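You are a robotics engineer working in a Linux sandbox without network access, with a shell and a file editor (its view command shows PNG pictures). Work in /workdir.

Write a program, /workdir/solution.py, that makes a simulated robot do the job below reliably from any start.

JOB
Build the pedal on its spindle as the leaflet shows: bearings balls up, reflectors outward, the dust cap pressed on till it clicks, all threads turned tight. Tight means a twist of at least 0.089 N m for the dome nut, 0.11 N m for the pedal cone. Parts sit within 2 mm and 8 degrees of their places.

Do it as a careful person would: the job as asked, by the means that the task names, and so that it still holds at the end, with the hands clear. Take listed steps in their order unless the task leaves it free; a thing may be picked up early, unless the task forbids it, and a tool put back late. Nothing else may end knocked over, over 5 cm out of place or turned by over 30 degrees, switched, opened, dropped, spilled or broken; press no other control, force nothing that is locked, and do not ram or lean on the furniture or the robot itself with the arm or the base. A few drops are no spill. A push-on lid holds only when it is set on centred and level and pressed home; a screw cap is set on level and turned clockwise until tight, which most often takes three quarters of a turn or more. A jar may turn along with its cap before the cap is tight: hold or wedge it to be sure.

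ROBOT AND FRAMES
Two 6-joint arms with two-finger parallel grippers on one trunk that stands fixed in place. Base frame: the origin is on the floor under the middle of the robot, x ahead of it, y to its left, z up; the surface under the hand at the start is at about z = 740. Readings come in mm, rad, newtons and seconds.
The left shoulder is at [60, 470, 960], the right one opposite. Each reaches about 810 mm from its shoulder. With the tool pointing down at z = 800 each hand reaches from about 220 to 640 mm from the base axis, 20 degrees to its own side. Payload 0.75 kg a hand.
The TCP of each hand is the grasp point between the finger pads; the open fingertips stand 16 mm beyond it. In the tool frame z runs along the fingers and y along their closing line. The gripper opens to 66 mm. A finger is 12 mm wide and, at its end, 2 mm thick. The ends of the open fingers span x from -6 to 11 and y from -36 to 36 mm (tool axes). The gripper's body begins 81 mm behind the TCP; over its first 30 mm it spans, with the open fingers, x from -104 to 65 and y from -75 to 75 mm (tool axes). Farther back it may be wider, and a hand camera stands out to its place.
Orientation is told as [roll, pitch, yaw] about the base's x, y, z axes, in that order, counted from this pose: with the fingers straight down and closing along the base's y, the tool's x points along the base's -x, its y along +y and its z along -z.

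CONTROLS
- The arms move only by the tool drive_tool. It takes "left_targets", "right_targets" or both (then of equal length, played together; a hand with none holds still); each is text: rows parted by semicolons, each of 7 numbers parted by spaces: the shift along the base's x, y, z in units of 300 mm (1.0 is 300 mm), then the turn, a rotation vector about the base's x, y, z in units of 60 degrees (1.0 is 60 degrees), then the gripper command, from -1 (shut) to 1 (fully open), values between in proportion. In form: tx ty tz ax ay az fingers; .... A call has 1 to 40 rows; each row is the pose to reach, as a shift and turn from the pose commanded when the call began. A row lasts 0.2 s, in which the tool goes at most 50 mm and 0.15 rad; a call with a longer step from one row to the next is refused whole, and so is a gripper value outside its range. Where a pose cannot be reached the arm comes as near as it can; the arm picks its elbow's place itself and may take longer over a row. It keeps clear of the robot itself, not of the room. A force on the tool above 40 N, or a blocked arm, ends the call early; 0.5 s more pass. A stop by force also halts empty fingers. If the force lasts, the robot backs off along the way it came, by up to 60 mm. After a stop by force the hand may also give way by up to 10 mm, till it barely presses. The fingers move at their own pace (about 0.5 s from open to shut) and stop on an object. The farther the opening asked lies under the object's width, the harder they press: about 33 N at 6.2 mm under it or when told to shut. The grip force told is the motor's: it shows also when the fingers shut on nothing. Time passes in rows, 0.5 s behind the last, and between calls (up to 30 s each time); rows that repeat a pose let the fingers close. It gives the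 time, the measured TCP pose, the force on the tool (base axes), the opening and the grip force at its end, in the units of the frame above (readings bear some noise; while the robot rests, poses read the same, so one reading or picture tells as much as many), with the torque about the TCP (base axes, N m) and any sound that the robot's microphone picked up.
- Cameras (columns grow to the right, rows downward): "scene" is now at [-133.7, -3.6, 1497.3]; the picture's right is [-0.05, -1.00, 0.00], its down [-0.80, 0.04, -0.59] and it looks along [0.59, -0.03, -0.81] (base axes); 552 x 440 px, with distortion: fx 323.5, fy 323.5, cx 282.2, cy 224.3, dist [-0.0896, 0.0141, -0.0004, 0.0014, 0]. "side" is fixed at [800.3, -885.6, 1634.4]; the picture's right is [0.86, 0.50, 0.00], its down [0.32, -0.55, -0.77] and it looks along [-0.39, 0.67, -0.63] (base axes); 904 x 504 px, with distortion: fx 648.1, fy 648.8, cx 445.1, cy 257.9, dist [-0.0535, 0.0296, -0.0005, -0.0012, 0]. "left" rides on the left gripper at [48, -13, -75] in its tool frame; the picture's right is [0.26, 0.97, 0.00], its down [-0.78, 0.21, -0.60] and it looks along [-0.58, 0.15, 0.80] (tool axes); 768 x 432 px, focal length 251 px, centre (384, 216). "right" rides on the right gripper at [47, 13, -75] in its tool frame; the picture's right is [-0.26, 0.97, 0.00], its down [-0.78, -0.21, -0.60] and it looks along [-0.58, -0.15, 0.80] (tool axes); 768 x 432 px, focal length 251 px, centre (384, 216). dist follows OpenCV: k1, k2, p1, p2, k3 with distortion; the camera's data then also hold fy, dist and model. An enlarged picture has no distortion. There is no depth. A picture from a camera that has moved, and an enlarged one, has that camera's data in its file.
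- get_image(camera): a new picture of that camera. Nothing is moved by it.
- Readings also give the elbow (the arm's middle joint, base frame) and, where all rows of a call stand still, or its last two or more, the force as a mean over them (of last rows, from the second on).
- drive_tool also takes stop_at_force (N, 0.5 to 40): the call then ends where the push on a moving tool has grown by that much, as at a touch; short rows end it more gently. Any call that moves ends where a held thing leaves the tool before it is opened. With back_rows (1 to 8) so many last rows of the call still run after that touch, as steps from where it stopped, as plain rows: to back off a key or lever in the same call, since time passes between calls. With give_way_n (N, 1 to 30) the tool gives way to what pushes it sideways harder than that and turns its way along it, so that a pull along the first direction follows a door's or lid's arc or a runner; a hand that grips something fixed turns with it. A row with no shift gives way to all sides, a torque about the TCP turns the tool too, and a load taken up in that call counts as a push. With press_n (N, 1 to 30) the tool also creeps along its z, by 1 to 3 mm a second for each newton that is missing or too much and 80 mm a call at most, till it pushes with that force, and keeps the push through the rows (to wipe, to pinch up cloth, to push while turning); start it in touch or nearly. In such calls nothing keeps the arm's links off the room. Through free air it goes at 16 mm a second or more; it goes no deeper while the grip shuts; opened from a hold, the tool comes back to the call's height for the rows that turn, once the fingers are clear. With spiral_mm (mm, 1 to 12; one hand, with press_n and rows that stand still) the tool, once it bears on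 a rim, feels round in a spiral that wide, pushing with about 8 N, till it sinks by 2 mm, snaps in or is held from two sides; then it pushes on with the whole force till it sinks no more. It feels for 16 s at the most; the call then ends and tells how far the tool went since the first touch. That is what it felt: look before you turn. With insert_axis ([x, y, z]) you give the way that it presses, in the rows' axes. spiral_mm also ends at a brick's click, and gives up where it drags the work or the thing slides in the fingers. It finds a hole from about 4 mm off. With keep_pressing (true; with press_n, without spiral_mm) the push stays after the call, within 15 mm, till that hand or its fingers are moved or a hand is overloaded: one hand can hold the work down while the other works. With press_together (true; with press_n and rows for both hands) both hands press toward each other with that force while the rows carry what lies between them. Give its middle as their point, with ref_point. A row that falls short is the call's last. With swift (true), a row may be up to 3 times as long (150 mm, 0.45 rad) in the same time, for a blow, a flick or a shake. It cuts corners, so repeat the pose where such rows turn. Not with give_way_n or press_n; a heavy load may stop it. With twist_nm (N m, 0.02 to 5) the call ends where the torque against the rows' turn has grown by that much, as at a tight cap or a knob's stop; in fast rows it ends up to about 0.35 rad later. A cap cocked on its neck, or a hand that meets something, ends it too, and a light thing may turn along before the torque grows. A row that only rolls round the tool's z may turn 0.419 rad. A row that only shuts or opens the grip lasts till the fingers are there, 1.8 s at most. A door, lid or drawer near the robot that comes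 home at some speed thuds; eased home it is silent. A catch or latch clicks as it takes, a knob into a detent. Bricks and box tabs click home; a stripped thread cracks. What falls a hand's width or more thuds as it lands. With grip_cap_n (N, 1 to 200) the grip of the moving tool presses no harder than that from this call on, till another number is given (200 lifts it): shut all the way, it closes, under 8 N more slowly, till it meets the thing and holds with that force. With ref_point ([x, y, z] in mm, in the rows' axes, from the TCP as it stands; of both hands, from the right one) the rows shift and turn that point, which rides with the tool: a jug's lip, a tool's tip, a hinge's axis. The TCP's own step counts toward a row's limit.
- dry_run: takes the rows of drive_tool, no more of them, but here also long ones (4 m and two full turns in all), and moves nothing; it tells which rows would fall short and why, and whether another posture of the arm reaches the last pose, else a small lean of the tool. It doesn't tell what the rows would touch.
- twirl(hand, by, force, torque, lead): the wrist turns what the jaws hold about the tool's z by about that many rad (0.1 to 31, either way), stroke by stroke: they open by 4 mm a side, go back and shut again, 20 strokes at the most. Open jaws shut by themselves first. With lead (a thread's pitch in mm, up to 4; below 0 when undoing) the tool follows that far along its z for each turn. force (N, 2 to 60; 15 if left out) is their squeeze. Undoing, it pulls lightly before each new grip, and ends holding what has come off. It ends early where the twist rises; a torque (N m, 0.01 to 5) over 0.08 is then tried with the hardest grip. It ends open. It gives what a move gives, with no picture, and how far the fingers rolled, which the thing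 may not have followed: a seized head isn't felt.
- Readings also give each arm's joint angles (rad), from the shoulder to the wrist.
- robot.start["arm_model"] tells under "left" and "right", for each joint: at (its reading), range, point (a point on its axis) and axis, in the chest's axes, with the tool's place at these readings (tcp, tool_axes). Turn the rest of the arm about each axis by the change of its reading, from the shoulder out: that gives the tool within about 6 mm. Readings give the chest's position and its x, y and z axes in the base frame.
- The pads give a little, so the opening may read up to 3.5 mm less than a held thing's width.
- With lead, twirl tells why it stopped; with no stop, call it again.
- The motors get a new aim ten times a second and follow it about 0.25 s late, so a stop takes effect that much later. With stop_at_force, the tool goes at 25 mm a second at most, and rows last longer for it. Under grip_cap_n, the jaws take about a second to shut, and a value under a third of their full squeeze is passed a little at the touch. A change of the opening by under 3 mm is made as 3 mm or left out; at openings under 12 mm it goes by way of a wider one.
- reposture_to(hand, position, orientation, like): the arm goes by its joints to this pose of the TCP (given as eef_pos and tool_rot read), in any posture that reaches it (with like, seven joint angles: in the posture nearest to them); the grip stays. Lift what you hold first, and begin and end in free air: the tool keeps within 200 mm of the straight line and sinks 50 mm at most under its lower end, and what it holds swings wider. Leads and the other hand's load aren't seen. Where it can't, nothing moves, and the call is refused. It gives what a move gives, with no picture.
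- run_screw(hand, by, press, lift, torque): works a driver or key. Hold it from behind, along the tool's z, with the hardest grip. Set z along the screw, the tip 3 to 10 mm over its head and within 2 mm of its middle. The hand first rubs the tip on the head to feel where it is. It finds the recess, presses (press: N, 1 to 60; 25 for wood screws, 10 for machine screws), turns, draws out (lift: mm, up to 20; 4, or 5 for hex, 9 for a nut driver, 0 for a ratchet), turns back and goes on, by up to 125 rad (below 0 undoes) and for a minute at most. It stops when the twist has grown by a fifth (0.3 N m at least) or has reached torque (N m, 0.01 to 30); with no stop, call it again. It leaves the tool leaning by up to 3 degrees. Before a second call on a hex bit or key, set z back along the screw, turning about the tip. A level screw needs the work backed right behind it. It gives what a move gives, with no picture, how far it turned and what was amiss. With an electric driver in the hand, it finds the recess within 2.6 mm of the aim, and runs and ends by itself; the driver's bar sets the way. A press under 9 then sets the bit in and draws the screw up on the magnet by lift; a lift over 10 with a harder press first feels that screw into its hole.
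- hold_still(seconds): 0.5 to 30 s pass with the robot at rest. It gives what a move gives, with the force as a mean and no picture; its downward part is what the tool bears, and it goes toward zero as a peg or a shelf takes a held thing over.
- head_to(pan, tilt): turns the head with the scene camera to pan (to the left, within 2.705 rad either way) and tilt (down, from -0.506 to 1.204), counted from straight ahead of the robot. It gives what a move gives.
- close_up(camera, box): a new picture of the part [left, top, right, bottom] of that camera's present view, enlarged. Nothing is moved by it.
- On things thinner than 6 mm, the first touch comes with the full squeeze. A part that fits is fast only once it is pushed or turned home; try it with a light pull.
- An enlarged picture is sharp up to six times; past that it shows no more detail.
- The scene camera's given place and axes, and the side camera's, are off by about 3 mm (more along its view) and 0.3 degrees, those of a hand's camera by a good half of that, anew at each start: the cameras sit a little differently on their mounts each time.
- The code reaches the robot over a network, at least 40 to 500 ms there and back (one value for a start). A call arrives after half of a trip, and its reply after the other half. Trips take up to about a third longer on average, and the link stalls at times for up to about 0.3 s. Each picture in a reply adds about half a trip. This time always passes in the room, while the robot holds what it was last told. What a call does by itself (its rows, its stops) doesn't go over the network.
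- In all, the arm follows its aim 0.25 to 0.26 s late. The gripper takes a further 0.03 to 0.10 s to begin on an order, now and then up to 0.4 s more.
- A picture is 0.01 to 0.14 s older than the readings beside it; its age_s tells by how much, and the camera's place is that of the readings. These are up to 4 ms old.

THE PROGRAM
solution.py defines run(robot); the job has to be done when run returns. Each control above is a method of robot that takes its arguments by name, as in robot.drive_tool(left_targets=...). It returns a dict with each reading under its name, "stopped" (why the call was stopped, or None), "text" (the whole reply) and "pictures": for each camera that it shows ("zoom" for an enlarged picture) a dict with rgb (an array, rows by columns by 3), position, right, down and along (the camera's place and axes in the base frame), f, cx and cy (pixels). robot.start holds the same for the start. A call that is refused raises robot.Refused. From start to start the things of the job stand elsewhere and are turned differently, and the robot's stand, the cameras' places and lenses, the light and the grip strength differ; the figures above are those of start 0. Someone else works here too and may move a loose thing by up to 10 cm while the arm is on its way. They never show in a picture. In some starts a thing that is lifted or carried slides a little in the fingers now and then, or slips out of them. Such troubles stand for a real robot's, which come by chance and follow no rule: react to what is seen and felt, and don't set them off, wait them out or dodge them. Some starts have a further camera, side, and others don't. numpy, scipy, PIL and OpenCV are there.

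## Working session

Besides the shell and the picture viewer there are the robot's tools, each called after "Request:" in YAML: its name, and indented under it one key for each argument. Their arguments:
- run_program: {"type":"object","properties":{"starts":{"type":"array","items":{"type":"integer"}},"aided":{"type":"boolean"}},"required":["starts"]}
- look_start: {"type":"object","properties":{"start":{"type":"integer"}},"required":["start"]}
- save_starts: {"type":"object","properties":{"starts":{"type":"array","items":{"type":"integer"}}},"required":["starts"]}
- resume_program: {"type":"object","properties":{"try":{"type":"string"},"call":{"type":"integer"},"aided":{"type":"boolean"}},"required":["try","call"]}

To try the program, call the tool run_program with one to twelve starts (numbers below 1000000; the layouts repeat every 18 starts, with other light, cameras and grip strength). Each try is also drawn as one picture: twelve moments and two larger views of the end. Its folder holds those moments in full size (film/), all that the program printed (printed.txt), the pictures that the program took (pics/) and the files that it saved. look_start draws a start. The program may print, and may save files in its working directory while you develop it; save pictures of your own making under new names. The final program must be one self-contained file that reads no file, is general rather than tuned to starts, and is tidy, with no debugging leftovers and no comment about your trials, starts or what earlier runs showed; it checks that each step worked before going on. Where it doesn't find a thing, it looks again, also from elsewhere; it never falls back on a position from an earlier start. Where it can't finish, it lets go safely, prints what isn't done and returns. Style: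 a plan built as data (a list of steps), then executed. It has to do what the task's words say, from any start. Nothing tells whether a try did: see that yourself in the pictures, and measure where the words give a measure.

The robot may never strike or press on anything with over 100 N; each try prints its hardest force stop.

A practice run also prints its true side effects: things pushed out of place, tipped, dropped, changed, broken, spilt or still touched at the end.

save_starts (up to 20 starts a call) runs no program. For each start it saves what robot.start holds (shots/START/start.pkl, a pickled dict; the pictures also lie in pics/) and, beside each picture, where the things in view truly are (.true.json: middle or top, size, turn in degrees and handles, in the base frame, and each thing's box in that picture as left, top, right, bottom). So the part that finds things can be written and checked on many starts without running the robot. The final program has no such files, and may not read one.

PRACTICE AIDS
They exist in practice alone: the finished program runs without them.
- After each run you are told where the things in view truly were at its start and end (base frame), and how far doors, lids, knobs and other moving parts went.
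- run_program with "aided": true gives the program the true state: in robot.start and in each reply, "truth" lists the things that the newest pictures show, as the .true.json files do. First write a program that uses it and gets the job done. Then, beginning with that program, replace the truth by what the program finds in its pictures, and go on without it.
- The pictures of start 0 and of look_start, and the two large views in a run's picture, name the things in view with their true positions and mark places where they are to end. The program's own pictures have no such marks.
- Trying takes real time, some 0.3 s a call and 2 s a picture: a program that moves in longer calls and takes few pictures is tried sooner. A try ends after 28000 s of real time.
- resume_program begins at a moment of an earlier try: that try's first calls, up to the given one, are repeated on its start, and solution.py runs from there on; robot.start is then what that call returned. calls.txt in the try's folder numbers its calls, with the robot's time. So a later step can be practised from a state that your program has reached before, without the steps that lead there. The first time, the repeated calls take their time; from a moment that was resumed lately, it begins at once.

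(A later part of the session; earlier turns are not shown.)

```bash
cd /workdir && cat src/50_bench.py src/45_finding.py src/80_plan.py
```

```text
# ---------------------------------------------------------------- what is on the table

WORK_AREA = np.vstack([(470, 0, TABLE) + box(500, 1000, 0), (850, 0, TABLE + 270)])
FOUND = 0.42


class Bench:
    """What is known of the things on the table, and the looking that keeps it true."""

    def __init__(self, robot):
        self.robot = robot
        self.arms = [Arm(robot, name) for name in ("left", "right")]
        self.lens = Picture(robot.start["pictures"]["scene"])
        self.ground, self.furniture, self.parts = Ground(), [Body(platform_shape(), pose())], []
        self.head = self.jig = self.foreign = None

    @property
    def fitted(self):
        return [part for part in self.parts if part.seat is not None]

    def bodies(self, *without):
        """Everything that stands on the table."""
        left_out = [*without, *(arm.part for arm in self.arms), *(part for part in self.parts if not part.found)]
        return [body for body in (self.jig, *self.ground.mats, *self.furniture, *self.parts) if body and body not in left_out]

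    def glance(self, points):
        """The head camera's enlarged view of these points."""
        return Sight([enlarged(self.robot, "scene", self.lens, carry(inverse(self.head), points))], self.head)

    def survey(self):
        self.furniture, self.parts = self.furniture[:1], []
        for arm in self.arms:
            arm.go_home()
        for pan, tilt in ((0.0, 0.92), (0.2, 0.82), (-0.2, 1.0)):
            self.robot.head_to(pan=pan, tilt=tilt)
            self.head = Picture(self.robot.get_image(camera="scene")["pictures"]["scene"]).told
            if self.find_landmarks():
                break
        else:
            raise Trouble("the jig and the two mats were not all found")
        for mat in self.ground.mats:
            sight = self.glance(carry(mat.pose, box(MAT[0] + 150, MAT[1] + 200, 90)))
            for kind, posts in dict(KIT)[mat.shape]:
                part = Part(kind.shape, mat.pose, name=kind.name, kind=kind, perches=[mat.pose @ pose(post) for post in posts])
                self.seek(part, sight)
                self.parts.append(part)
        self.foreign = KDTree(Finder(self.glance(WORK_AREA), self.ground, self.bodies(*self.furniture)).foreign())

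    def find_landmarks(self):
        """Finds the jig, the mats and the leaflet, and by them corrects the head camera's pose."""
        whole, found, plain_mat = self.glance(WORK_AREA), [], mat_shape([], [])
        for shape, period in ((JIG.shape, HALF), (plain_mat, HALF), (plain_mat, HALF), (leaflet_shape(), WHOLE)):
            found.append(Finder(whole, Ground(), self.furniture + found).find(shape, period))
        if min(body.support for body in found) < 0.15:
            return False
        for k, shapes in enumerate(([JIG.shape], dict(KIT), dict(KIT))):
            finder = Finder(self.glance(found[k].surroundings(25)), Ground(), self.furniture)
            options = [finder.refine(shape, found[k].pose @ upright(0, 0, 0, yaw), 3) for shape in shapes for yaw in (0, HALF)]
            found[k] = max(options, key=lambda body: body.support)
            whole.pictures.append(finder.picture)
        found, whole.spread = [body.moved(spread=doubt(5, 0, 0, 2)) for body in found], doubt(3, 4, 0.3, 0.3)
        fit([whole], found, self.furniture, (6, 4, 3, 3))
        jig, *mats, leaflet = (body.moved() for body in found)
        if min(body.support for body in (jig, *mats)) < 0.5 or mats[0].shape is mats[1].shape:
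            return False
        self.head, self.ground, self.jig = whole.pose, Ground(mats), Part(jig.shape, jig.pose, name=JIG.name, kind=JIG)
        self.furniture.append(leaflet)
        return True

    def match(self, part, sight):
        """The best match for the part in a picture."""
        finder, kind = Finder(sight, self.ground, self.bodies(part)), part.kind
        best = finder.find(kind.shape, kind.period, (), part.perches)
        if best.support < 0.55 and kind.sides:
            best = finder.find(kind.shape, kind.period, kind.sides, part.perches)
        return best

    def seek(self, part, sight):
        """Looks for a part with the head camera: in this picture, else all over the table. Tells whether it is found."""
        areas = sorted(itertools.product((310, 560), (-400, -135, 135, 400), (TABLE,)), key=lambda middle: norm(middle - part.place))
        best = None
        for sight in itertools.chain([sight], (self.glance(middle + box(330, 350, 40)) for middle in areas)):
            body = self.match(part, sight)
            if 0.25 < body.support < 0.55:
                body = self.match(part, self.glance(body.surroundings(20)))
            best = body if best is None or body.support > best.support else best
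            if best.support > FOUND:
                break
        if best.support > 0.33:
            part.adopt(best)
        part.found = best.support > 0.33
        return part.found

    def track_landmarks(self):
        """Finds the jig and the mats anew with the head camera; what they carry goes with them."""
        for landmark in (self.jig, *self.ground.mats):
            riders = self.fitted if landmark is self.jig else [
                part for part in self.bodies(self.jig, *self.ground.mats, *self.furniture) if landmark.gap(part.place[None])[0] < 12]
            finder = Finder(self.glance(landmark.surroundings(25)), Ground(), self.furniture)
            best = finder.refine(landmark.shape, landmark.pose, 3)
            if best.support < 0.5:
                rough = Finder(self.glance(landmark.surroundings(130)), Ground(), self.furniture).find(landmark.shape, HALF)
                turned = upright(0, 0, 0, HALF * round((yaw_of(landmark.pose) - yaw_of(rough.pose)) / HALF))
                finder = Finder(self.glance(rough.surroundings(25)), Ground(), self.furniture)
                best = max(best, finder.refine(landmark.shape, rough.pose @ turned, 2), key=lambda body: body.support)
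            if best.support < 0.25:
                raise Trouble("the jig or a mat was not found")
            change = upright(*best.place[:2], landmark.place[2], yaw_of(best.pose)) @ inverse(landmark.pose)
            if norm(carry(change, landmark.corners) - landmark.corners, axis=1).max() > 2.5:
                for body in (landmark, *riders):
                    body.pose = change @ body.pose
                for part in riders:
                    part.perches = [change @ perch for perch in part.perches]

    def guide(self, step):
        """What the step's part goes on."""
        return min((part for part in self.fitted if part.kind is step.guide), key=lambda part: abs(part.seat[0, 3] - step.x), default=self.jig)

    def landmark_near(self, point):
        return min([self.jig, *self.ground.mats], key=lambda body: body.gap(point[None])[0])

    def look(self, arm, anchor, close=None, needed=0.3):
        """Takes a picture and a close one of these points, and finds by the anchor where the hand is."""
        if arm.mount is arm.told_mount and not arm.load:
            arm.align_camera()
        sight, bodies = arm.sight([arm.picture()]), self.bodies()
        expected = sight.pose
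        sight.spread = 2 * sight.spread
        if settle_on(sight, [anchor], sight, bodies) < 0.45:
            sight.pose = expected
        if close is not None:
            sight.pictures.append(arm.picture(carry(expected @ inverse(sight.pose), close)))
        aids = [body.moved(spread=doubt(1.5, 0.2, 0, 0.4)) for body in [self.jig, *self.ground.mats] if body is not anchor]
        aids += [part.moved(spread=doubt(0.3, 0.15, 0.2, 1)) for part in self.fitted if anchor is self.jig]
        covariance = fit([sight], [anchor, *aids], bodies, (6, 3, 3), {sight: expected})[sight]
        if anchor.support < needed:
            raise Trouble(f"the {anchor.name or 'mat'} is not where it was")
        if anchor.support > 0.45:
            hand = sight.pose @ inverse(arm.mount)
            arm.linkage.learn(arm.told, hand, doubt_at(covariance, hand[:3, 3] - sight.pose[:3, 3]))
        sight.pose, sight.spread = arm.hand @ arm.mount, None
        return sight

    def refit(self, sight, part, spread, turns=1):
        """The part as it best fits the close picture; several turns of it may be tried."""
        sight, middle = replace(sight, pictures=sight.pictures[-1:]), pose(part.shape.bounds[0])
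        if not part.kind.period:
            unturned = np.eye(6) - 0.99 * block_diag(np.zeros((3, 3)), np.outer(part.pose[:3, 2], part.pose[:3, 2]))
            turns, spread = 1, unturned @ spread @ unturned
        starts = [part.pose @ middle @ upright(0, 0, 0, k * part.kind.period / turns) @ inverse(middle) for k in range(turns)]
        best = max((part.moved(start, spread) for start in starts), key=lambda body: settle_on(sight, [body], body, self.bodies(part)))
        best.spread = fit([sight], [best], self.bodies(part), (3,), {best: part.pose} if turns == 1 else None)[best]
        return best

    def study(self, arm, part, afresh):
        """Looks at a part on the table from the hand, and corrects its pose."""
        if part is self.jig:
            self.look(arm, part)
            return
        sight = self.look(arm, self.landmark_near(part.place), part.surroundings(14 if afresh else 7), 0)
        best = self.refit(sight, part, part.spread + doubt(2.5, 0.7, 0.4, 3), 4 if afresh else 1)
        if best.support < 0.55 and afresh:
            best = max(best, self.match(part, sight), key=lambda body: body.support)
        if best.support < FOUND:
            raise Trouble(f"the {part.name} is not where it was")
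        part.adopt(best)


# ---------------------------------------------------------------- finding things

class Ground:
    """The table with the mats on it."""

    def __init__(self, mats=()):
        self.mats = list(mats)

    def beyond(self, points):
        """The level way from the nearest mat to each point."""
        ways = np.full(np.shape(points), 1e4)
        for mat in self.mats:
            local = carry(inverse(mat.pose), points)
            way = (local - np.clip(local, -MAT / 2, MAT / 2)) * (1, 1, 0) @ mat.pose[:3, :3].T
            ways = np.where((norm(way, axis=-1) < norm(ways, axis=-1))[..., None], way, ways)
        return ways

    def height(self, points, margin=0.0):
        return TABLE + MAT[2] * (norm(self.beyond(points), axis=-1) <= margin)

    def rested(self, shape, axes, spots):
        """Poses of the shape as it lies, turned so, at each spot; over the edge of a mat it leans."""
        corners = shape.corners @ axes.T
        foot = corners[corners[:, 2] < corners[:, 2].min() + 1]
        middle = np.r_[(corners.min(0) + corners.max(0))[:2] / 2, corners[:, 2].min()]
        ways = self.beyond(spots)
        distances, spans = norm(ways, axis=1), (unit(ways) @ (foot - middle).T).max(1)
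        slopes = ((distances > 0) & (distances < spans)) * np.minimum(0.75, MAT[2] / np.maximum(distances + spans, 1))
        turns = Rotation.from_rotvec(np.cross(UP, unit(ways)) * np.arcsin(slopes)[:, None]).as_matrix()
        frames = np.tile(np.eye(4), (len(spots), 1, 1))
        frames[:, :3, :3] = turns @ axes
        frames[:, :3, 3] = np.c_[spots[:, :2], self.height(spots) + spans * slopes] - turns @ middle
        return frames


class Finder:
    """Looks for shapes all over one picture, outside what is known already."""

    def __init__(self, sight, ground, known):
        self.sight, self.picture, self.ground, self.known = sight, sight.pictures[-1], ground, list(known)
        self.open = np.ones((1, *self.picture.colours.shape[1:]), np.float32)
        for body in self.known:
            if body not in ground.mats:
                pixels = np.clip(sight.pixels(self.picture, body.corners), -5000, 5000)
                cv2.fillConvexPoly(self.open[0], cv2.convexHull(np.int32(pixels + 1.5)), 0.2)

    def spots(self, pitch):
        """A grid over what the picture shows of the table within the arms' reach."""
        grid = np.mgrid[190:700:pitch, -620:620:pitch, TABLE:TABLE + 1].reshape(3, -1).T
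        return grid[self.picture.shows(self.sight.pixels(self.picture, grid))]

    def rate(self, shape, frames, pitch):
        """Rough scores for poses that are all turned about alike."""
        sight, picture = self.sight, self.picture
        body = Body(shape, pose(frames[:, :3, 3].mean(0), frames[0, :3, :3]))
        views = (inverse(sight.pose) @ frames @ inverse(body.pose))[:, :3].astype(np.float32)

        def pixels_of(points, chosen):
            return picture.project(np.float32(np.c_[points, np.ones(len(points))]) @ views[chosen].transpose(0, 2, 1))

        points, materials = sight.faces(body)
        pixels = pixels_of(points, slice(None))
        openness = picture.lookup(self.open, 0, pixels)
        scores = (picture.lookup(picture.colours, materials, pixels) * openness).sum(1) / (len(points) + 0.5)
        best = np.argsort(-scores)[:1 + len(frames) // 6]
        points, _, normals, weights, _ = sight.samples(body, picture)
        some = slice(None, None, 1 + len(points) // 120)
        shrink = int(np.clip(0.6 * pitch * picture.f / norm(body.place - sight.pose[:3, 3]), 2, 8))
        edges = picture.edginess(pixels_of(points[some], best), normals[some], shrink) @ weights[some] / (weights[some].sum() + 1)
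        scores[best] = scores[best] + 4 * np.maximum(edges, 0) * (0.3 + scores[best])
        return scores

    def starts(self, shape, rest, period, pitch, keep):
        """The best few distinct poses of the shape in one way of lying."""
        spots, rough, chosen = self.spots(pitch), [], []
        count = int(period * norm(np.ptp(shape.corners @ rest.T, axis=0)[:2]) / 3 / pitch) + 1
        for yaw in np.arange(count if len(spots) else 0) * period / count:
            frames = self.ground.rested(shape, rz(yaw) @ rest, spots)
            scores = self.rate(shape, frames, pitch)
            rough += [(scores[k], frames[k].copy()) for k in np.argsort(-scores)[:60]]
        marks = shape.corners[::1 + len(shape.corners) // 12]
        for _, frame in sorted(rough, key=lambda entry: -entry[0]):
            if len(chosen) < keep and all(norm(carry(frame, marks) - carry(other, marks), axis=1).mean() > 1.7 * pitch for other in chosen):
                chosen.append(frame)
        return chosen

    def find(self, shape, period, sides=(), perches=()):
        """The shape at its likeliest pose: on one of the perches, else upright or on one of its sides."""
        for body in (self.refine(shape, frame, 1.0) for frame in perches):
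            if body.support > 0.36 and self.sight.likeness(body, self.known, self.open) > 0.3:
                return replace(body, support=body.support + 0.2)
        pitch = 2.0 + norm(shape.corners[:, :2], axis=1).max() / 16
        starts = self.starts(shape, np.eye(3), period, pitch, 9) + [frame for side in sides for frame in self.starts(shape, side, WHOLE, pitch, 4)]
        bodies = [self.refine(shape, frame, pitch) for frame in starts]
        if self.ground.mats and max([body.support for body in bodies], default=0) < 0.7:
            bodies += [self.refine(shape, frame, pitch, askew=True) for frame in starts]
        bodies.sort(key=lambda body: -body.support)
        return next((body for body in bodies if not self.clashes(body)), Body(shape, pose()))

    def refine(self, shape, frame, pitch, askew=False):
        swing = pitch / norm(np.ptp(carry(frame, shape.corners), axis=0)[:2]) * 2 / DEG
        body = Body(shape, frame, doubt(pitch, 3, 12, swing) if askew else doubt(pitch, 0.2, 0.2, swing))
        settle_on(self.sight, [body], body, self.known, keep=2)
        body.spread = fit([self.sight], [body], self.known, (3,), {body: frame})[body]
        body.support *= self.credit(body) * (0.9 if askew else 1)
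        return body

    def credit(self, body):
        """Near 1 if the body is in view, has its colours and stands out against the table or a mat."""
        picture, pixels = self.picture, self.sight.pixels(self.picture, body.cloud)
        in_view = np.mean(picture.shows(pixels) & ~self.sight.hidden(body.cloud, self.known))
        ways = np.array(polygon(0, 0, 1, 24))
        rim = pixels[np.argmax(ways @ pixels.T, 1)] + 4 * ways
        rim = np.vstack([rim, (rim + np.roll(rim, 1, 0)) / 2])
        bare = picture.lookup(picture.colours, WOOD, rim) + picture.lookup(picture.colours, RED, rim)
        apart = np.maximum(bare, 0.7 - picture.lookup(self.open, 0, rim)).mean()
        return min(1, 0.3 + in_view) * min(1, 0.35 + apart) * (0.3 + 0.7 * self.sight.likeness(body, self.known, self.open))

    def clashes(self, body):
        core = np.vstack([body.cloud, (body.cloud + body.middle) / 2])
        return any(np.mean(other.gap(core) < -0.3) > 0.12 for other in self.known)

    def foreign(self):
        """Spots that show neither bare table nor a known thing, and all that lie beyond the table's near edge."""
        colours, spots = self.picture.colours, self.spots(6)
        plain = cv2.medianBlur(np.uint8(colours[WOOD] + colours[RED] + (self.open[0] < 1) > 0.3), 5)
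        odd = self.picture.lookup(plain[None], 0, self.sight.pixels(self.picture, spots)) == 0
        halves = (spots @ heading(angle * DEG) < reach for angle in range(-25, 26) for reach in range(180, 400, 4))
        return spots[odd | max(halves, key=lambda half: np.sum(odd[half & (spots[:, 0] > 220)] - 0.3))]


# ---------------------------------------------------------------- the plan

@dataclass
class Gate:
    """An edge that a part must pass on its way down."""
    z: float                # above the table
    aim: float              # how near the part must be aimed there


@dataclass
class Step:
    title: str
    worker: type
    kind: Kind = None       # the part that is fitted
    x: float = 0.0          # its seat on the jig: along it,
    z: float = 0.0          # and above the table
    gates: tuple = ()
    guide: Kind = JIG       # what it goes on
    turns: float = 0.0      # of its thread
    twist: float = 0.0      # N m at the wrist, which include the wrist's friction and that of the hand's side load

    @property
    def depth(self):
        return self.gates[0].z - self.z

    @property
    def seat(self):
        return upright(self.x, 0, self.z, HALF * (self.x < 0))


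SPINDLE, SHOULDER, LIPS = Gate(129.0, 0.6), Gate(114.0, 0.3), Gate(46.7, 0.5)
STUD, SLOT, CUP = Gate(122.6, 0.4), Gate(111.0, 0.3), Gate(119.0, 0.3)
PLAN = [
    Step("find the parts", Surveyor),
    Step("bring the jig within reach", Hauler),
    Step("fit the seal", Fitter, SEAL, 0, 34.3, (SPINDLE, SHOULDER)),
    Step("fit the inner bearing", Fitter, BEARING, 0, 36.9, (SPINDLE, SHOULDER)),
    Step("fit the studded plate", Fitter, STUDDED_PLATE, 0, 42.0, (SPINDLE, SHOULDER, LIPS)),
    Step("fit the barrel", Fitter, BARREL, 0, 45.0, (SPINDLE, SHOULDER)),
    Step("fit the first tread block", Fitter, BLOCK, 32.0, 45.0, (STUD,), STUDDED_PLATE),
    Step("fit the second tread block", Fitter, BLOCK, -32.0, 45.0, (STUD,), STUDDED_PLATE),
    Step("fit the first reflector", Fitter, REFLECTOR, 41.3, 51.0, (SLOT,), BLOCK),
    Step("fit the second reflector", Fitter, REFLECTOR, -41.3, 51.0, (SLOT,), BLOCK),
    Step("fit the outer plate", Fitter, OUTER_PLATE, 0, 111.0, (SPINDLE, STUD), STUDDED_PLATE),
    Step("fit the first washer", Fitter, WASHER, 32.0, 114.0, (STUD,), OUTER_PLATE),
    Step("fit the second washer", Fitter, WASHER, -32.0, 114.0, (STUD,), OUTER_PLATE),
    Step("screw on the first dome nut", Screwer, NUT, 32.0, 115.6, (STUD,), OUTER_PLATE, 6.5, 0.28),
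    Step("screw on the second dome nut", Screwer, NUT, -32.0, 115.6, (STUD,), OUTER_PLATE, 6.5, 0.28),
    Step("fit the outer bearing", Fitter, BEARING, 0, 114.9, (SPINDLE, CUP)),
    Step("screw on the cone", Screwer, CONE, 0, 120.1, (SPINDLE,), JIG, 4.2, 0.28),
    Step("press on the dust cap", Snapper, CAP, 0, 114.8, (SPINDLE,)),
]


def run(robot):
    bench = Bench(robot)
    for count, step in enumerate(PLAN):
        if not step.worker(bench, step).carry_out():
            print("Not done: " + "; ".join(left.title for left in PLAN[count:]))
            return
    print("The pedal is built.")
```

```bash
cd /workdir && cat src/40_arm.py
```

```text
# ---------------------------------------------------------------- the arms

FLANGE = ry(-np.pi / 2) @ TOOL_DOWN
JOINT_LOW = np.array([-2.6, -1.2, 0.62, -1.5, 0.22, -2.85])
JOINT_HIGH = np.array([2.6, 1.16, 2.7, 1.5, 2.1, 2.85])
FULL_OPENING = 66.0
FINGER_TIP = 16.5
GRIPPER = gripper_shape()
COMPLIANCE = 1 / np.array([130e3, 265e3, 230e3, 120e3, 120e3, 15e3])
FINGERS = {side: finger_shape(side) for side in (1, -1)}


class Trouble(Exception):
    """A step did not go as it should."""


def expect(stopped):
    if stopped:
        raise Trouble(stopped)


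def fingers_at(opening):
    """Both fingers, in the tool's axes."""
    return [Body(shape, pose((0, side * opening / 2, 0))) for side, shape in FINGERS.items()]


def enlarged(robot, camera, lens, points):
    """An enlarged picture that holds these points, which are given in the camera's axes."""
    pixels = np.clip(lens.project(points), 0, lens.size)
    low, high = pixels.min(0), pixels.max(0)
    half = lens.size * max(1 / 6, *((high - low) / lens.size)) / 2
    middle = np.clip((low + high) / 2, half, lens.size - half)
    box = [int(round(value)) for value in (*(middle - half), *(middle + half))]
    return Picture(robot.close_up(camera=camera, box=box)["pictures"]["zoom"])


class Linkage:
    """An arm's geometry, and a filter that learns how the real hand strays from the one it reads."""

    # joint offsets, sag under load, twist of the hand, shift of the table, twist at this posture
    SPREAD = np.r_[[0.025] * 6, [0.02] * 4, [1.5] * 3, [0.01] * 3, [6, 6, 3], [0.8] * 3, [0.005] * 3]

    def __init__(self, shoulder):
        self.shoulder = np.array(shoulder, float)
        self.errors = np.zeros(len(self.SPREAD))
        self.doubt = np.diag(self.SPREAD ** 2)
        self.posture = np.zeros(6)

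    def forward(self, q):
        upper = rz(q[0]) @ ry(q[1])
        fore = upper @ ry(q[2] - np.pi / 2)
        hand = fore @ rx(q[3]) @ ry(q[4]) @ rx(q[5])
        return pose(self.shoulder + upper @ [60, 0, 300] + 300 * fore[:, 0] + 200 * hand[:, 0], hand @ FLANGE)

    def wrist(self, frame):
        return frame[:3, 3] - 200 * frame[:3, 2] - self.shoulder

    def joints(self, frame):
        wrist, upper = self.wrist(frame), np.hypot(60, 300)
        span, waist = norm(wrist), np.arctan2(wrist[1], wrist[0])
        rise = np.arcsin(wrist[2] / span)
        upper_rise = rise + np.arccos(min(1, (upper ** 2 + span ** 2 - 300 ** 2) / (2 * upper * span)))
        fore_rise = rise - np.arccos(min(1, (300 ** 2 + span ** 2 - upper ** 2) / (600 * span)))
        lift = np.arctan2(300, 60) - upper_rise
        m = (rz(waist) @ ry(-fore_rise)).T @ frame[:3, :3] @ FLANGE.T
        return np.array([waist, lift, np.pi / 2 - fore_rise - lift, np.arctan2(m[1, 0], -m[2, 0]),
                         np.arccos(np.clip(m[0, 0], -1, 1)), np.arctan2(m[0, 1], m[0, 2])])

    def jacobian(self, q, point=(0, 0, 0)):
        """The twist of a point of the hand for each joint's turn."""
        upper = rz(q[0]) @ ry(q[1])
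        fore = upper @ ry(q[2] - np.pi / 2)
        hand, elbow = self.forward(q), self.shoulder + upper @ [60, 0, 300]
        axes = np.array([UP, upper[:, 1], upper[:, 1], fore[:, 0], fore @ rx(q[3])[:, 1], hand[:3, 2]])
        pivots = np.array([self.shoulder] * 2 + [elbow] + [elbow + 300 * fore[:, 0]] * 3)
        return np.c_[np.cross(axes, carry(hand, point) - pivots), axes].T

    def loads(self, q):
        """How hard gravity pulls at each joint, from about -1 to 1."""
        return -self.jacobian(q, (0, 0, -100))[2] / [500, 500, 300, 100, 100, 100]

    def real(self, told, errors=None):
        e = self.errors if errors is None else errors
        q = self.joints(told)
        bent = self.forward(q + e[:6] + np.r_[0, e[6:10], 0] * self.loads(q)) @ inverse(self.forward(q)) @ told
        return nudged(shifted(bent @ nudged(np.eye(4), e[10:16]), e[16:19]), e[19:])

    def to_tell(self, real):
        told = real
        for _ in range(4):
            told = nudged(told, difference(real, self.real(told)))
        return told

    def _rates(self, told):
        here = self.real(told)
        return np.array([difference(self.real(told, self.errors + step), here) for step in np.diag(self.SPREAD / 100)]).T * 100 / self.SPREAD

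    def foresee(self, told):
        """The real pose, and its covariance, after the arm has come to this reading."""
        q = self.joints(told)
        kept = np.r_[np.ones(19), np.full(6, np.exp(-0.05 - norm(q - self.posture)))]
        self.errors, self.posture = self.errors * kept, q
        self.doubt = self.doubt * np.outer(kept, kept) + np.diag((1 - kept ** 2) * self.SPREAD ** 2)
        rates = self._rates(told)
        return self.real(told), rates @ self.doubt @ rates.T

    def learn(self, told, real, covariance):
        before = self.errors
        for _ in range(2):
            rates = self._rates(told)
            gain = self.doubt @ rates.T @ np.linalg.inv(rates @ self.doubt @ rates.T + covariance)
            self.errors = before + gain @ (difference(real, self.real(told)) + rates @ (self.errors - before))
        self.doubt = self.doubt - gain @ rates @ self.doubt

    def strain(self, real):
        """A cost that grows as the joints near their limits at this pose, and is infinite past them."""
        q = self.joints(real) - self.errors[:6]
        margins = np.minimum(q - JOINT_LOW, JOINT_HIGH - q)
        return np.exp(-margins / 0.12).sum() + 0.06 * q[5] ** 2 if margins.min() > 0 else np.inf

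    def eased(self, told, limit=590.0):
        """The pose, leant about the fingers as far as the arm needs to reach it."""
        for _ in range(40):
            wrist = self.wrist(told)
            if norm(wrist) <= limit + 0.5:
                break
            told = nudged(told, np.r_[0, 0, 0, unit(np.cross(told[:3, 2], wrist)) * min(0.1, (norm(wrist) - limit) / 200)])
        return told


class Bands:
    """Each joint sticks within a band about its aim. A filter learns where the bands lie."""

    # a stray of the commanded pose, the bands' middles, their half widths
    SPREAD = np.r_[np.zeros(6), np.array([1, 8, 5, 2, 3, 1, 0.6, 4, 2.5, 1.2, 1.2, 0.8]) / 1000]

    def __init__(self, linkage):
        self.linkage = linkage
        self.errors, self.doubt = np.zeros(12), np.diag(self.SPREAD ** 2)

    def aim(self, q, ways=0):
        """Where to aim joints that are to come to q in these directions, or to stay there."""
        loads = self.linkage.loads(q)
        middle = loads * [0, 0.03, 0.006, 0.004, 0.004, 0] + self.errors[:6]
        half = [0.0024, 0.004, 0.006, 0.003, 0.0045, 0.0035] + abs(loads) * [0, 0.016, 0, 0, 0, 0] + self.errors[6:]
        return q - middle + ways * half

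    def reset_stray(self, spread):
        self.doubt = block_diag(spread, self.doubt[6:, 6:])

    def learn(self, before, wanted, reached, ways):
        """Learns from a move through free air, and tells by which twist the commanded pose was off."""
        self.doubt += np.diag(self.SPREAD ** 2) * (0.004 + 0.2 * min(1, norm(wanted - before)))
        back, driven = np.linalg.pinv(self.linkage.jacobian(wanted)), abs(ways) == 1
        scatter = back @ doubt(0.35, 0.35, 0.09, 0.09) @ back.T + np.diag(self.SPREAD[6:12] / 3) ** 2
        miss = reached - wanted - 0.7 * np.sqrt(np.diag(scatter)) * ways * (ways * (reached - before) < 0.0005)
        rates = np.c_[back, np.eye(6), -np.diag(ways)][driven]
        expected = rates @ self.doubt @ rates.T + scatter[driven][:, driven]
        gain, limit = self.doubt @ rates.T @ np.linalg.inv(expected), 3 * np.sqrt(np.diag(expected))
        step = gain @ np.clip(miss[driven], -limit, limit)
        self.errors = np.clip(self.errors + step[6:], -3.5 * self.SPREAD[6:], 3.5 * self.SPREAD[6:])
        self.doubt -= gain @ rates @ self.doubt
        return step[:6]


class Arm:
    """Moves one arm, allowing for its sag and friction."""

    def __init__(self, robot, name):
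        self.robot, self.name, self.side = robot, name, 1 if name == "left" else -1
        self.linkage = Linkage((60, 470 * self.side, 960))
        self.sounds = ""
        self.note(robot.start)
        self.command = self.told
        self.lens = Picture(robot.start["pictures"][name])
        self.mount = self.told_mount = inverse(self.told) @ self.lens.told
        self.opening = FULL_OPENING
        self.bands = Bands(self.linkage)
        self.part = self.load = None        # what it holds, and its shape in the tool's axes
        self.home = pose((300, 480 * self.side, 1010), TOOL_DOWN)

    def read(self, key):
        return np.array(self.reply[f"{self.name}_{key}"], float)

    def note(self, reply):
        self.reply = reply
        self.sounds += str(reply.get("heard") or "")
        self.told = pose(self.read("eef_pos"), Rotation.from_euler("xyz", self.read("tool_rot")).as_matrix() @ TOOL_DOWN)

    @property
    def q(self):
        return self.linkage.joints(self.told)

    @property
    def hand(self):
        return self.linkage.real(self.told)

    @property
    def gap(self):
        return float(self.read("finger_gap"))

    @property
    def twist(self):
        """The torque with which the wrist turns clockwise."""
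        return -self.read("wrist_torque") @ self.told[:3, 2]

    def go_home(self):
        self.command = self.home
        self.bands.reset_stray(doubt(0, 0, 0, 0))
        self.note(self.robot.reposture_to(hand=self.name, position=list(self.home[:3, 3]), orientation=[0, 0, 0]))

    def take_over(self):
        """After a stop, the arm is aimed about where it stays put."""
        self.command = self.linkage.forward(self.bands.aim(self.q))
        self.bands.reset_stray(doubt(2, 4, 0.5, 0.3))

    def drive(self, frames, opening=None, turn=0.147, **options):
        """Commands these poses in turn, then the opening. Tells why the arm stopped early, if it did."""
        dense, last = [], self.command
        for frame in frames:
            step = difference(frame, last)
            count = int(max(norm(step[:3]) / 49, norm(step[3:]) / turn)) + 1
            dense += [(nudged(last, step * (k + 1) / count), self.opening) for k in range(count)]
            last = frame
        if opening is not None:
            self.opening = float(np.clip(opening, 0, FULL_OPENING))
            dense.append((dense[-1][0], self.opening))
        for first in range(0, len(dense), 40):
            chunk = dense[first:first + 40]
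            rows = [[*difference(frame, self.command) / np.repeat([300, 60 * DEG], 3), 2 * gap / FULL_OPENING - 1] for frame, gap in chunk]
            text = "; ".join(" ".join(f"{value:.6f}" for value in row) for row in rows)
            self.note(self.robot.drive_tool(**{f"{self.name}_targets": text}, **options))
            self.command = chunk[-1][0]
            if self.reply["stopped"]:
                self.take_over()
                return self.reply["stopped"]
        return None

    def follow(self, path, free=True, push=(0, 0, 0), **options):
        """Takes the joints along the path, against a push in N; free tells that nothing is touched on the way."""
        path = np.vstack([self.q, path])
        ways = np.clip(np.diff(path, axis=0) / 0.0003, -1, 1)
        if len(path) > 2:
            ways = np.vstack([0.8 * ways[0], ways])
        aims = [self.bands.aim(q, way) + COMPLIANCE * (np.array(push) @ self.linkage.jacobian(q, (0, 0, FINGER_TIP))[:3])
                for q, way in zip(path[-len(ways):], ways)]
        stopped = self.drive([self.linkage.forward(q) for q in aims], **options)
        if free and not stopped:
            self.command = nudged(self.command, self.bands.learn(path[0], path[-1], self.q, ways[-1]))
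        return stopped

    def route(self, *goals):
        """The joints' path for a quick move by way of these poses."""
        linkage, path = self.linkage, [self.q]
        for goal in goals:
            start, end = path[-1], linkage.joints(linkage.eased(linkage.to_tell(linkage.eased(goal, 594)), 596))
            frames = linkage.forward(start), linkage.forward(end)
            count = int(max(norm(frames[1][:3, 3] - frames[0][:3, 3]) / 32, max(abs(end - start)) / 0.13)) + 1
            for share in np.arange(1, count + 1) / count:
                frame = linkage.forward(start + share * (end - start))
                frame[:3, 3] = frames[0][:3, 3] + share * (frames[1][:3, 3] - frames[0][:3, 3])
                path.append(linkage.joints(linkage.eased(frame, 596)))
        path.insert(-1, 0.2 * path[-2] + 0.8 * path[-1])
        return path[1:]

    def glide(self, goal, pace=5.0, **options):
        """A slow, straight move; the pace is in mm a row."""
        start = self.hand
        way = difference(goal, start)
        count = int(max(norm(way[:3]), 150 * norm(way[3:])) / pace) + 1
        frames = [nudged(start, way * (k + 1) / count) for k in range(count)]
        return self.follow([self.linkage.joints(self.linkage.eased(self.linkage.to_tell(frame), 597)) for frame in frames], **options)

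    def miss(self, goal, point):
        """The twist about a point of the hand that would bring the hand to the goal."""
        return difference(goal @ pose(point), self.hand @ pose(point))

    def trim(self, wanted, rates):
        """One small step with as few joints as will do, since each that moves adds its own scatter."""
        steps = []
        for count in range(1, 7):
            for chosen in map(list, itertools.combinations(range(6), count)):
                step = np.zeros(6)
                step[chosen] = np.linalg.lstsq(rates[:, chosen], wanted, rcond=None)[0]
                steps.append((np.sum((rates @ step - wanted) ** 2) + 0.35 * (count + (2 in chosen)), step))
        return self.follow([self.q + min(steps, key=lambda option: option[0])[1]])

    def settle(self, goal, point=(0, 0, FINGER_TIP), across=0.6, up=0.8, tilt=0.9, tries=14):
        """Steps until a point of the hand is where the goal puts it; up counts along the shoulder's swing.

        Tells whether it was there from the first.
        """
        scale = np.diag(1 / np.array([across, across, up, tilt * DEG, tilt * DEG, 0.7 * DEG]))
        swing = self.linkage.jacobian(self.q, point)[:3, 1]
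        scale[:2, 2] = -swing[:2] / swing[2] / across
        places = []
        for attempt in range(tries):
            shares = scale @ self.miss(goal, point)
            if max(norm(shares[:2]), abs(shares[2]), norm(shares[3:])) < 1 + 0.05 * attempt:
                return attempt == 0
            places.append(self.told[:3, 3])
            if attempt > 4 and np.ptp(places[-6:], axis=0).max() < 0.4:
                break
            expect(self.trim(shares, scale @ self.linkage.jacobian(self.q, point)))
        return False

    def swung_up(self, hand, point, height):
        """The hand's pose when the shoulder alone has raised a point of it by this height."""
        q = self.linkage.joints(hand)
        q[1] += height / self.linkage.jacobian(q, point)[2, 1]
        return self.linkage.forward(q)

    def dip(self, point, depth):
        """Lowers a point of the hand by the shoulder alone, which keeps it best on its line. If held up, it pushes lightly."""
        level = carry(self.told, point)[2] - depth
        for more in (0.5, 3.0):
            left = carry(self.told, point)[2] - level
            if left > 1.5:
                expect(self.follow([self.linkage.joints(self.swung_up(self.told, point, -(left + more) * k / 3)) for k in (1, 2, 3)], free=False))

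    def roll(self, angle, pace=0.4, sink=0.0, **options):
        """Turns the wrist alone, clockwise, by so many rad a row; the hand may sink as it turns."""
        count = int(abs(angle) / pace) + 1
        frames = [self.command @ pose((0, 0, share * sink), rz(share * angle)) for share in np.arange(1, count + 1) / count]
        return self.drive(frames, turn=pace, **options)

    def set_fingers(self, opening, bearing=0.0):
        """Relaxes the joints first, or the fingers' jolt would set them sliding. The hand may bear down with so many N."""
        for _ in range(3):
            if not self.follow([self.q], free=False, push=-bearing * UP, opening=opening):
                return

    def picture(self, points=None):
        """A picture from the hand's camera, enlarged on these points if any are given."""
        if points is None:
            picture = Picture(self.robot.get_image(camera=self.name)["pictures"][self.name])
        else:
            picture = enlarged(self.robot, self.name, self.lens, carry(inverse(self.hand @ self.mount), points))
        told = picture.told @ inverse(self.told_mount)
        if norm(difference(told, self.told) * [1, 1, 1, 100, 100, 100]) > 0.7:
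            self.told = told
        return picture

    def sight(self, pictures):
        """The hand camera's pictures, from where it is thought to be."""
        hand, covariance = self.linkage.foresee(self.told)
        riders = [body.moved(inverse(self.mount) @ body.pose) for body in fingers_at(self.gap) + [self.load] if body]
        return Sight(pictures, hand @ self.mount, doubt_at(covariance, hand[:3, :3] @ self.mount[:3, 3]), riders)

    def align_camera(self):
        """Finds by the fingers' edges how the camera sits on the hand."""
        picture = self.picture(carry(self.hand, [(0, side * (self.gap / 2 + 17), 0) for side in FINGERS]))
        view = self.told_mount[:3, 2]
        spread = doubt(1.1, 1.1, 0.1, 0.1) + block_diag(6 * np.outer(view, view), np.zeros((3, 3)))
        sight = Sight([picture], self.told_mount, spread)
        if settle_on(sight, fingers_at(self.gap), sight) > 0.7:
            self.mount = sight.pose
```

```bash
cd /workdir && cat exp/p3.py; echo ------; cat exp/p2.py; echo -----; cat exp/harness.py; echo -----; cat exp/trace.py; echo ----; cat exp/e10.py exp/e12.py
```

```text
from fake import *
for s in map(int,sys.argv[1:]):
    b=bench_of(s); t=time.time(); o=[]
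    for k in range(4):
        m=Planner(b,b.jig).towing()
        if not m: break
        b.jig.pose=m.goal
    for step in PLAN[2:]:
        part=next(p for p in b.parts if p.kind is step.kind and p.seat is None); e=['|'+part.name[:4]]
        def go():
          for k in range(5):
            try: m=Planner(b,part).next_move(b.jig.pose@step.seat,step.depth)
            except Trouble: e.append('NONE'); return
            e.append(f"{m.arm.name[0]}{m.grip.width:.0f}:{hs(part.pose@m.hold)}>{hs(m.goal@m.hold)}({m.cost:.0f})"+('' if m.final else f't{tilt_of(m.goal)/DEG:.0f}'))
            if m.final: return m
            rim=tilt_of(m.goal)>1.2
            part.pose=b.ground.rested(part.shape,swung(m.goal,2,unit(m.goal[:3,2]*(1,1,0)) if rim else UP)[:3,:3],carry(m.goal,part.shape.bounds[0])[None])[0]
            if rim: part.swap_ends(); part.inverted=False
        if step.kind is STUDDED_PLATE: go(); o+=e
        if step.kind is CONE:
            m=go()
            if not m: o+=e; continue
            part.pose=Planner(b,part).putting_away(m).goal; part.inverted=True; e[1:]=[]; go(); o+=e
        part.seat=step.seat; part.pose=b.jig.pose@step.seat
    print(s,*o,round(time.time()-t,1),flush=True)
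------
from fake import *
for s in map(int,sys.argv[1:]):
    b=bench_of(s); t=time.time(); o=[]
    for k in range(4):
        m=Planner(b,b.jig).towing()
        if not m: break
        b.jig.pose=m.goal; o.append(m.goal[:2,3].round())
    for step in PLAN[2:]:
        part=next(p for p in b.parts if p.kind is step.kind and p.seat is None); e=['|'+part.name[:4]]
        for k in range(3):
            try: m=Planner(b,part).next_move(b.jig.pose@step.seat,step.depth)
            except Trouble: e.append('NONE'); m=None; break
            e.append(f"{m.arm.name[0]}{hs(part.pose@m.hold)}>{hs(m.goal@m.hold)}({m.cost:.0f})"+('' if m.final else f't{tilt_of(m.goal)/DEG:.0f}')+('w' if m.grip.cost else ''))
            if m.final: break
            part.pose=b.ground.rested(part.shape,swung(m.goal,2,UP)[:3,:3],m.goal[None,:3,3])[0]
        if not m or k or m.cost>3: o+=e
        part.seat=step.seat; part.pose=b.jig.pose@step.seat
    print(s,*o,round(time.time()-t,1),flush=True)
-----


# ================= development harness
import os as _os, pickle as _pickle, time as _time, sys as _sys
START = int(_os.getcwd().split('start')[-1]) if 'start' in _os.getcwd() else -1
_T0 = _time.time()
np.set_printoptions(suppress=True, linewidth=200, precision=2)
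cv2.setNumThreads(1)
def say(*a):
    with open('say.txt', 'a') as f: print(f'[{Rec.n}]', *a, file=f)
class Rec:
    n = 0
    truth = []
    def __init__(s, robot):
        s._r = robot; s.start = robot.start; s.Refused = robot.Refused; s._rec('start', {}, robot.start)
    def _rec(s, name, kw, r):
        e = {k: v for k, v in r.items() if k != 'pictures'}; e.update(call=name, kw=kw, n=Rec.n, real=_time.time() - _T0, cpu=_time.process_time())
        e['pics'] = {c: {**{k: v for k, v in p.items() if k != 'rgb'}, 'png': cv2.imencode('.jpg', p['rgb'], [cv2.IMWRITE_JPEG_QUALITY, 93, cv2.IMWRITE_JPEG_SAMPLING_FACTOR, cv2.IMWRITE_JPEG_SAMPLING_FACTOR_444])[1]} for c, p in r.get('pictures', {}).items()}
        if 'truth' in r: Rec.truth = r['truth']
        with open('log.pkl', 'ab') as f: _pickle.dump(e, f)
    def __getattr__(s, name):
        def call(**kw):
            if _os.path.exists('STOP') or _os.path.exists('/workdir/STOP'): raise KeyError('stopped by hand')
            if _time.time() - _T0 > 7200: raise KeyError('out of real time')
            r = getattr(s._r, name)(**kw); Rec.n += 1; s._rec(name, kw, r)
            odd = [l for l in r['text'].split('\n') if not l.startswith(('left', 'right', 'time_s', 'chest', 'head', 'stops so far'))] if name not in ('get_image', 'close_up') else []
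            if odd: say('  !', name, ' | '.join(odd)[:400])
            return r
        return call
-----

# ---- tracing (development only)
import traceback as _tb
K6=np.array([1,1,1,57.3,57.3,57.3])
def _f(v,n=1): return '['+' '.join(f'{x:.{n}f}' for x in np.ravel(v))+']'
def _hs(h): return f"lean{np.degrees(np.arccos(min(1,-h[2,2])))*(1 if h[2,0]<=0 else -1):.0f} az{np.degrees(np.arctan2(-h[0,1],h[1,1])):.0f}"
def _tr(part,frame):
    c=[t for t in Rec.truth if part.name.split()[-1] in t['name']]
    if not c: return ''
    t=min(c,key=lambda t:norm(t['centre']-carry(frame,part.shape.bounds[0]))); j=[u for u in Rec.truth if 'spindle' in u['name']]
    return 'TRUE '+_f(np.array(t['centre'])-([*j[0]['centre'][:2],740] if j else 0),0)+f" tilt {t['tilt']} yaw {wrap(t['yaw']-(j[0]['yaw'] if j else 0),360):.0f}"
def _wrap(cls,name,before=None,after=None):
    fn=getattr(cls,name)
    def w(self,*a,**k):
        st=before(self,*a,**k) if before else None
        r=fn(self,*a,**k)
        if after: after(self,r,st,*a,**k)
        return r
    setattr(cls,name,w)
def _draw(sight,bodies,others,tag,k=-1):
    p=sight.pictures[k]; im=cv2.cvtColor(p.rgb,cv2.COLOR_RGB2BGR)
    for b in bodies:
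        for u in sight.samples(b,p,[*bodies,*others])[1]: cv2.circle(im,tuple(int(v) for v in np.round(u*16)),14,(0,255,0),-1,cv2.LINE_AA,4)
    _os.makedirs('ov',exist_ok=True); cv2.imwrite(f'ov/{Rec.n:04d}_{tag}.jpg',im,[1,80])
def _look(b,sight,h0,arm,anchor,*a,**k):
    say(f' look {anchor.name or "mat"} {anchor.support:.2f}',_f(difference(arm.hand,h0)*K6)); _draw(sight,[anchor],b.bodies(),'w',0)
_wrap(Bench,'look',lambda b,arm,*a,**k:arm.hand,_look)
def _refit(b,r,st,sight,part,*a,**k):
    say(f'  refit {part.name} {r.support:.2f}',_f(difference(r.pose,part.pose)*K6)); _draw(sight,[r],b.bodies(part),'r')
_wrap(Bench,'refit',None,_refit)
def _match(b,r,st,part,sight,*a,**k):
    say(f'  match {part.name} {r.support:.2f}',_f(r.place,0),f'tilt {tilt_of(r.pose)/DEG:.0f}'); _draw(sight,[r],b.bodies(part),'m'+part.name[:3])
_wrap(Bench,'match',None,_match)
_so=settle_on
def settle_on(sight,bodies,mover,others=(),**k):
    p=mover.pose; r=_so(sight,bodies,mover,others,**k)
    if norm(sight.pose[:3,3])<150:
        say(f'  inhand {getattr(mover,"name","mount")} {r:.2f}',_f(difference(mover.pose,p)*K6),'at',_f(mover.pose[:3,3])); _draw(sight,bodies,others,'h')
    return r
def _plan(p,m,t,*a,**k):
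    if m: say(f'PLAN {p.part.name}: {m.arm.name} w{m.grip.width} pitch{m.pitch/DEG:.0f} pick {_hs(p.part.pose@m.hold)} put {_hs(m.goal@m.hold)} at {_f(m.goal[:3,3],0)} final={m.final} cost {m.cost:.1f} cpu {_time.process_time()-t:.1f}')
for _n in('next_move','towing','putting_away'): _wrap(Planner,_n,lambda *a,**k:_time.process_time(),_plan)
_wrap(Arm,'settle',lambda *a,**k:Rec.n,lambda arm,r,n,goal,point=(0,0,FINGER_TIP),*a,**k:say(f'  settle {Rec.n-n}',_f(arm.miss(goal,point)*K6)))
_wrap(Arm,'glide',None,lambda arm,r,n,goal,*a,**k:say('  glide',_f(arm.miss(goal,(0,0,12))*K6),'F',_f(arm.read('wrist_force'),0),arm.gap,*([f"push {-k['push'][2]:.0f} z {carry(arm.hand,(3.5,0,16.5))[2]-740:.1f}"] if 'push' in k else [])))
_wrap(Arm,'set_fingers',lambda arm,*a,**k:arm.hand,lambda arm,r,h,o,**k:say(f'  fingers {o:.1f} -> {arm.gap} {arm.read("gripper_force")}N',_f(difference(arm.hand,h)*K6)))
_wrap(Fitter,'inspect',None,lambda w,seat,st,*a,**k:say('  >> off seat',_f(difference(w.arm.hand@w.arm.load.pose,w.seat)*K6),'gates',[round(g.z-w.step.z,1) for g in w.step.gates],_tr(w.arm.part,w.arm.hand@w.arm.load.pose)))
_wrap(Worker,'travel',lambda *a:_time.process_time(),lambda w,r,t,goal:say('  travel',_f(goal[:3,3],0),'miss',_f(w.arm.miss(goal,(0,0,0))*K6,0),f'cpu {_time.process_time()-t:.1f}'))
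_wrap(Arm,'go_home',None,lambda arm,r,st:say('  bands',_f(arm.bands.errors*1e3)))
_wrap(Fitter,'unseated',None,lambda w,r,st,h:say(f'  SEATED {r:.1f} from {h:.0f}',w.part.name,f'{w.part.support:.2f}',_f(difference(w.part.pose,w.seat)*K6),_tr(w.part,w.part.pose)))
_wrap(Fitter,'push_down',None,lambda w,r,st,goal,*a:say('  NOTE pushed',_f(w.arm.miss(goal,(0,0,16))*K6),_f(w.arm.read('wrist_force'),0)))
_wrap(Arm,'roll',None,lambda arm,r,st,angle,*a,**k:say(f'  roll {angle:.2f} q6 {arm.q[5]:.3f} tw {arm.twist:.2f}',arm.gap,r or ''))
def _trouble(self,msg): Exception.__init__(self,msg); say('TROUBLE',msg)
Trouble.__init__=_trouble
class _P(_pickle.Pickler):
    def persistent_id(s,o):
        if isinstance(o,Rec): return 'robot'
        if isinstance(o,type) and globals().get(o.__name__) is o and o.__module__==Body.__module__: return o.__name__
        return _IDS.get(id(o))
_OBJ={n:v for n,v in list(globals().items()) if isinstance(v,Kind)}; _OBJ.update({n+'.s':v.shape for n,v in list(_OBJ.items())}); _OBJ.update({f'mat{i}':k[0] for i,k in enumerate(KIT)}); _IDS={id(v):n for n,v in _OBJ.items()}
def snapshot(bench,tag):
    for l in [bench.lens]+[a.lens for a in bench.arms]: l.rgb=l.light=l.tensor=None
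    for a in bench.arms: a.reply={k:v for k,v in a.reply.items() if k!='pictures'}
    with open(f'snap_{Rec.n}.pkl','wb') as f: _P(f).dump((bench,tag,Rec.n))
    say(f'===== {tag} {PLAN[tag].title} real {_time.time()-_T0:.0f} cpu {_time.process_time():.0f}')
def restore(robot,path):
    class U(_pickle.Unpickler):
        def persistent_load(s,n): return robot if n=='robot' else _OBJ.get(n) or globals()[n]
    bench,tag,Rec.n=U(open('/workdir/runs/'+path,'rb')).load(); return bench,tag
_wrap(Worker,'carry_out',lambda w:snapshot(w.bench,PLAN.index(w.step)))
_wrap(Fitter,'recover',lambda w,a:say('RECOVER',a,_tr(w.part,w.part.pose)))
_wrap(Worker,'put_down',lambda w:w.arm.part,lambda w,r,part:say('  PUT',_f(part.place,0),f'tilt {tilt_of(part.pose)/DEG:.0f}',_tr(part,part.pose)))
def _track(b,r,st): say('TRACK',*[_f(difference(l.pose,p)[[0,1,5]]*[1,1,57.3],0) for l,p in zip([b.jig,*b.ground.mats],st)],'jig at',_f(b.jig.place[:2],0),f'{yaw_of(b.jig.pose)/DEG:.0f}',[(t['centre'][:2],t['yaw']) for t in Rec.truth if 'spindle' in t['name']],_SUP[-6:])
_SUP=[]
_wrap(Finder,'refine',None,lambda f,r,st,*a,**k:_SUP.append(round(float(r.support),2)))
_wrap(Bench,'track_landmarks',lambda b:[_SUP.clear()]and[l.pose for l in [b.jig,*b.ground.mats]],_track)
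_print=print
def print(*a,**k):
    if 'file' not in k:
        say('PRINT',*a)
        if _sys.exc_info()[0] not in (None,Trouble): say(_tb.format_exc())
    _print(*a,**k)
----
_run=run
def run(robot):
    try: _run(Rec(robot))
    except Exception: say(_tb.format_exc())
def run(robot):
    robot=Rec(robot); path,*last=open('/workdir/exp/snap.txt').read().split(); b,tag=restore(robot,path)
    try:
        for step in PLAN[tag:int(last[0])+1 if last else None]:
            if not step.worker(b,step).carry_out(): break
    except Exception: say(_tb.format_exc())
```

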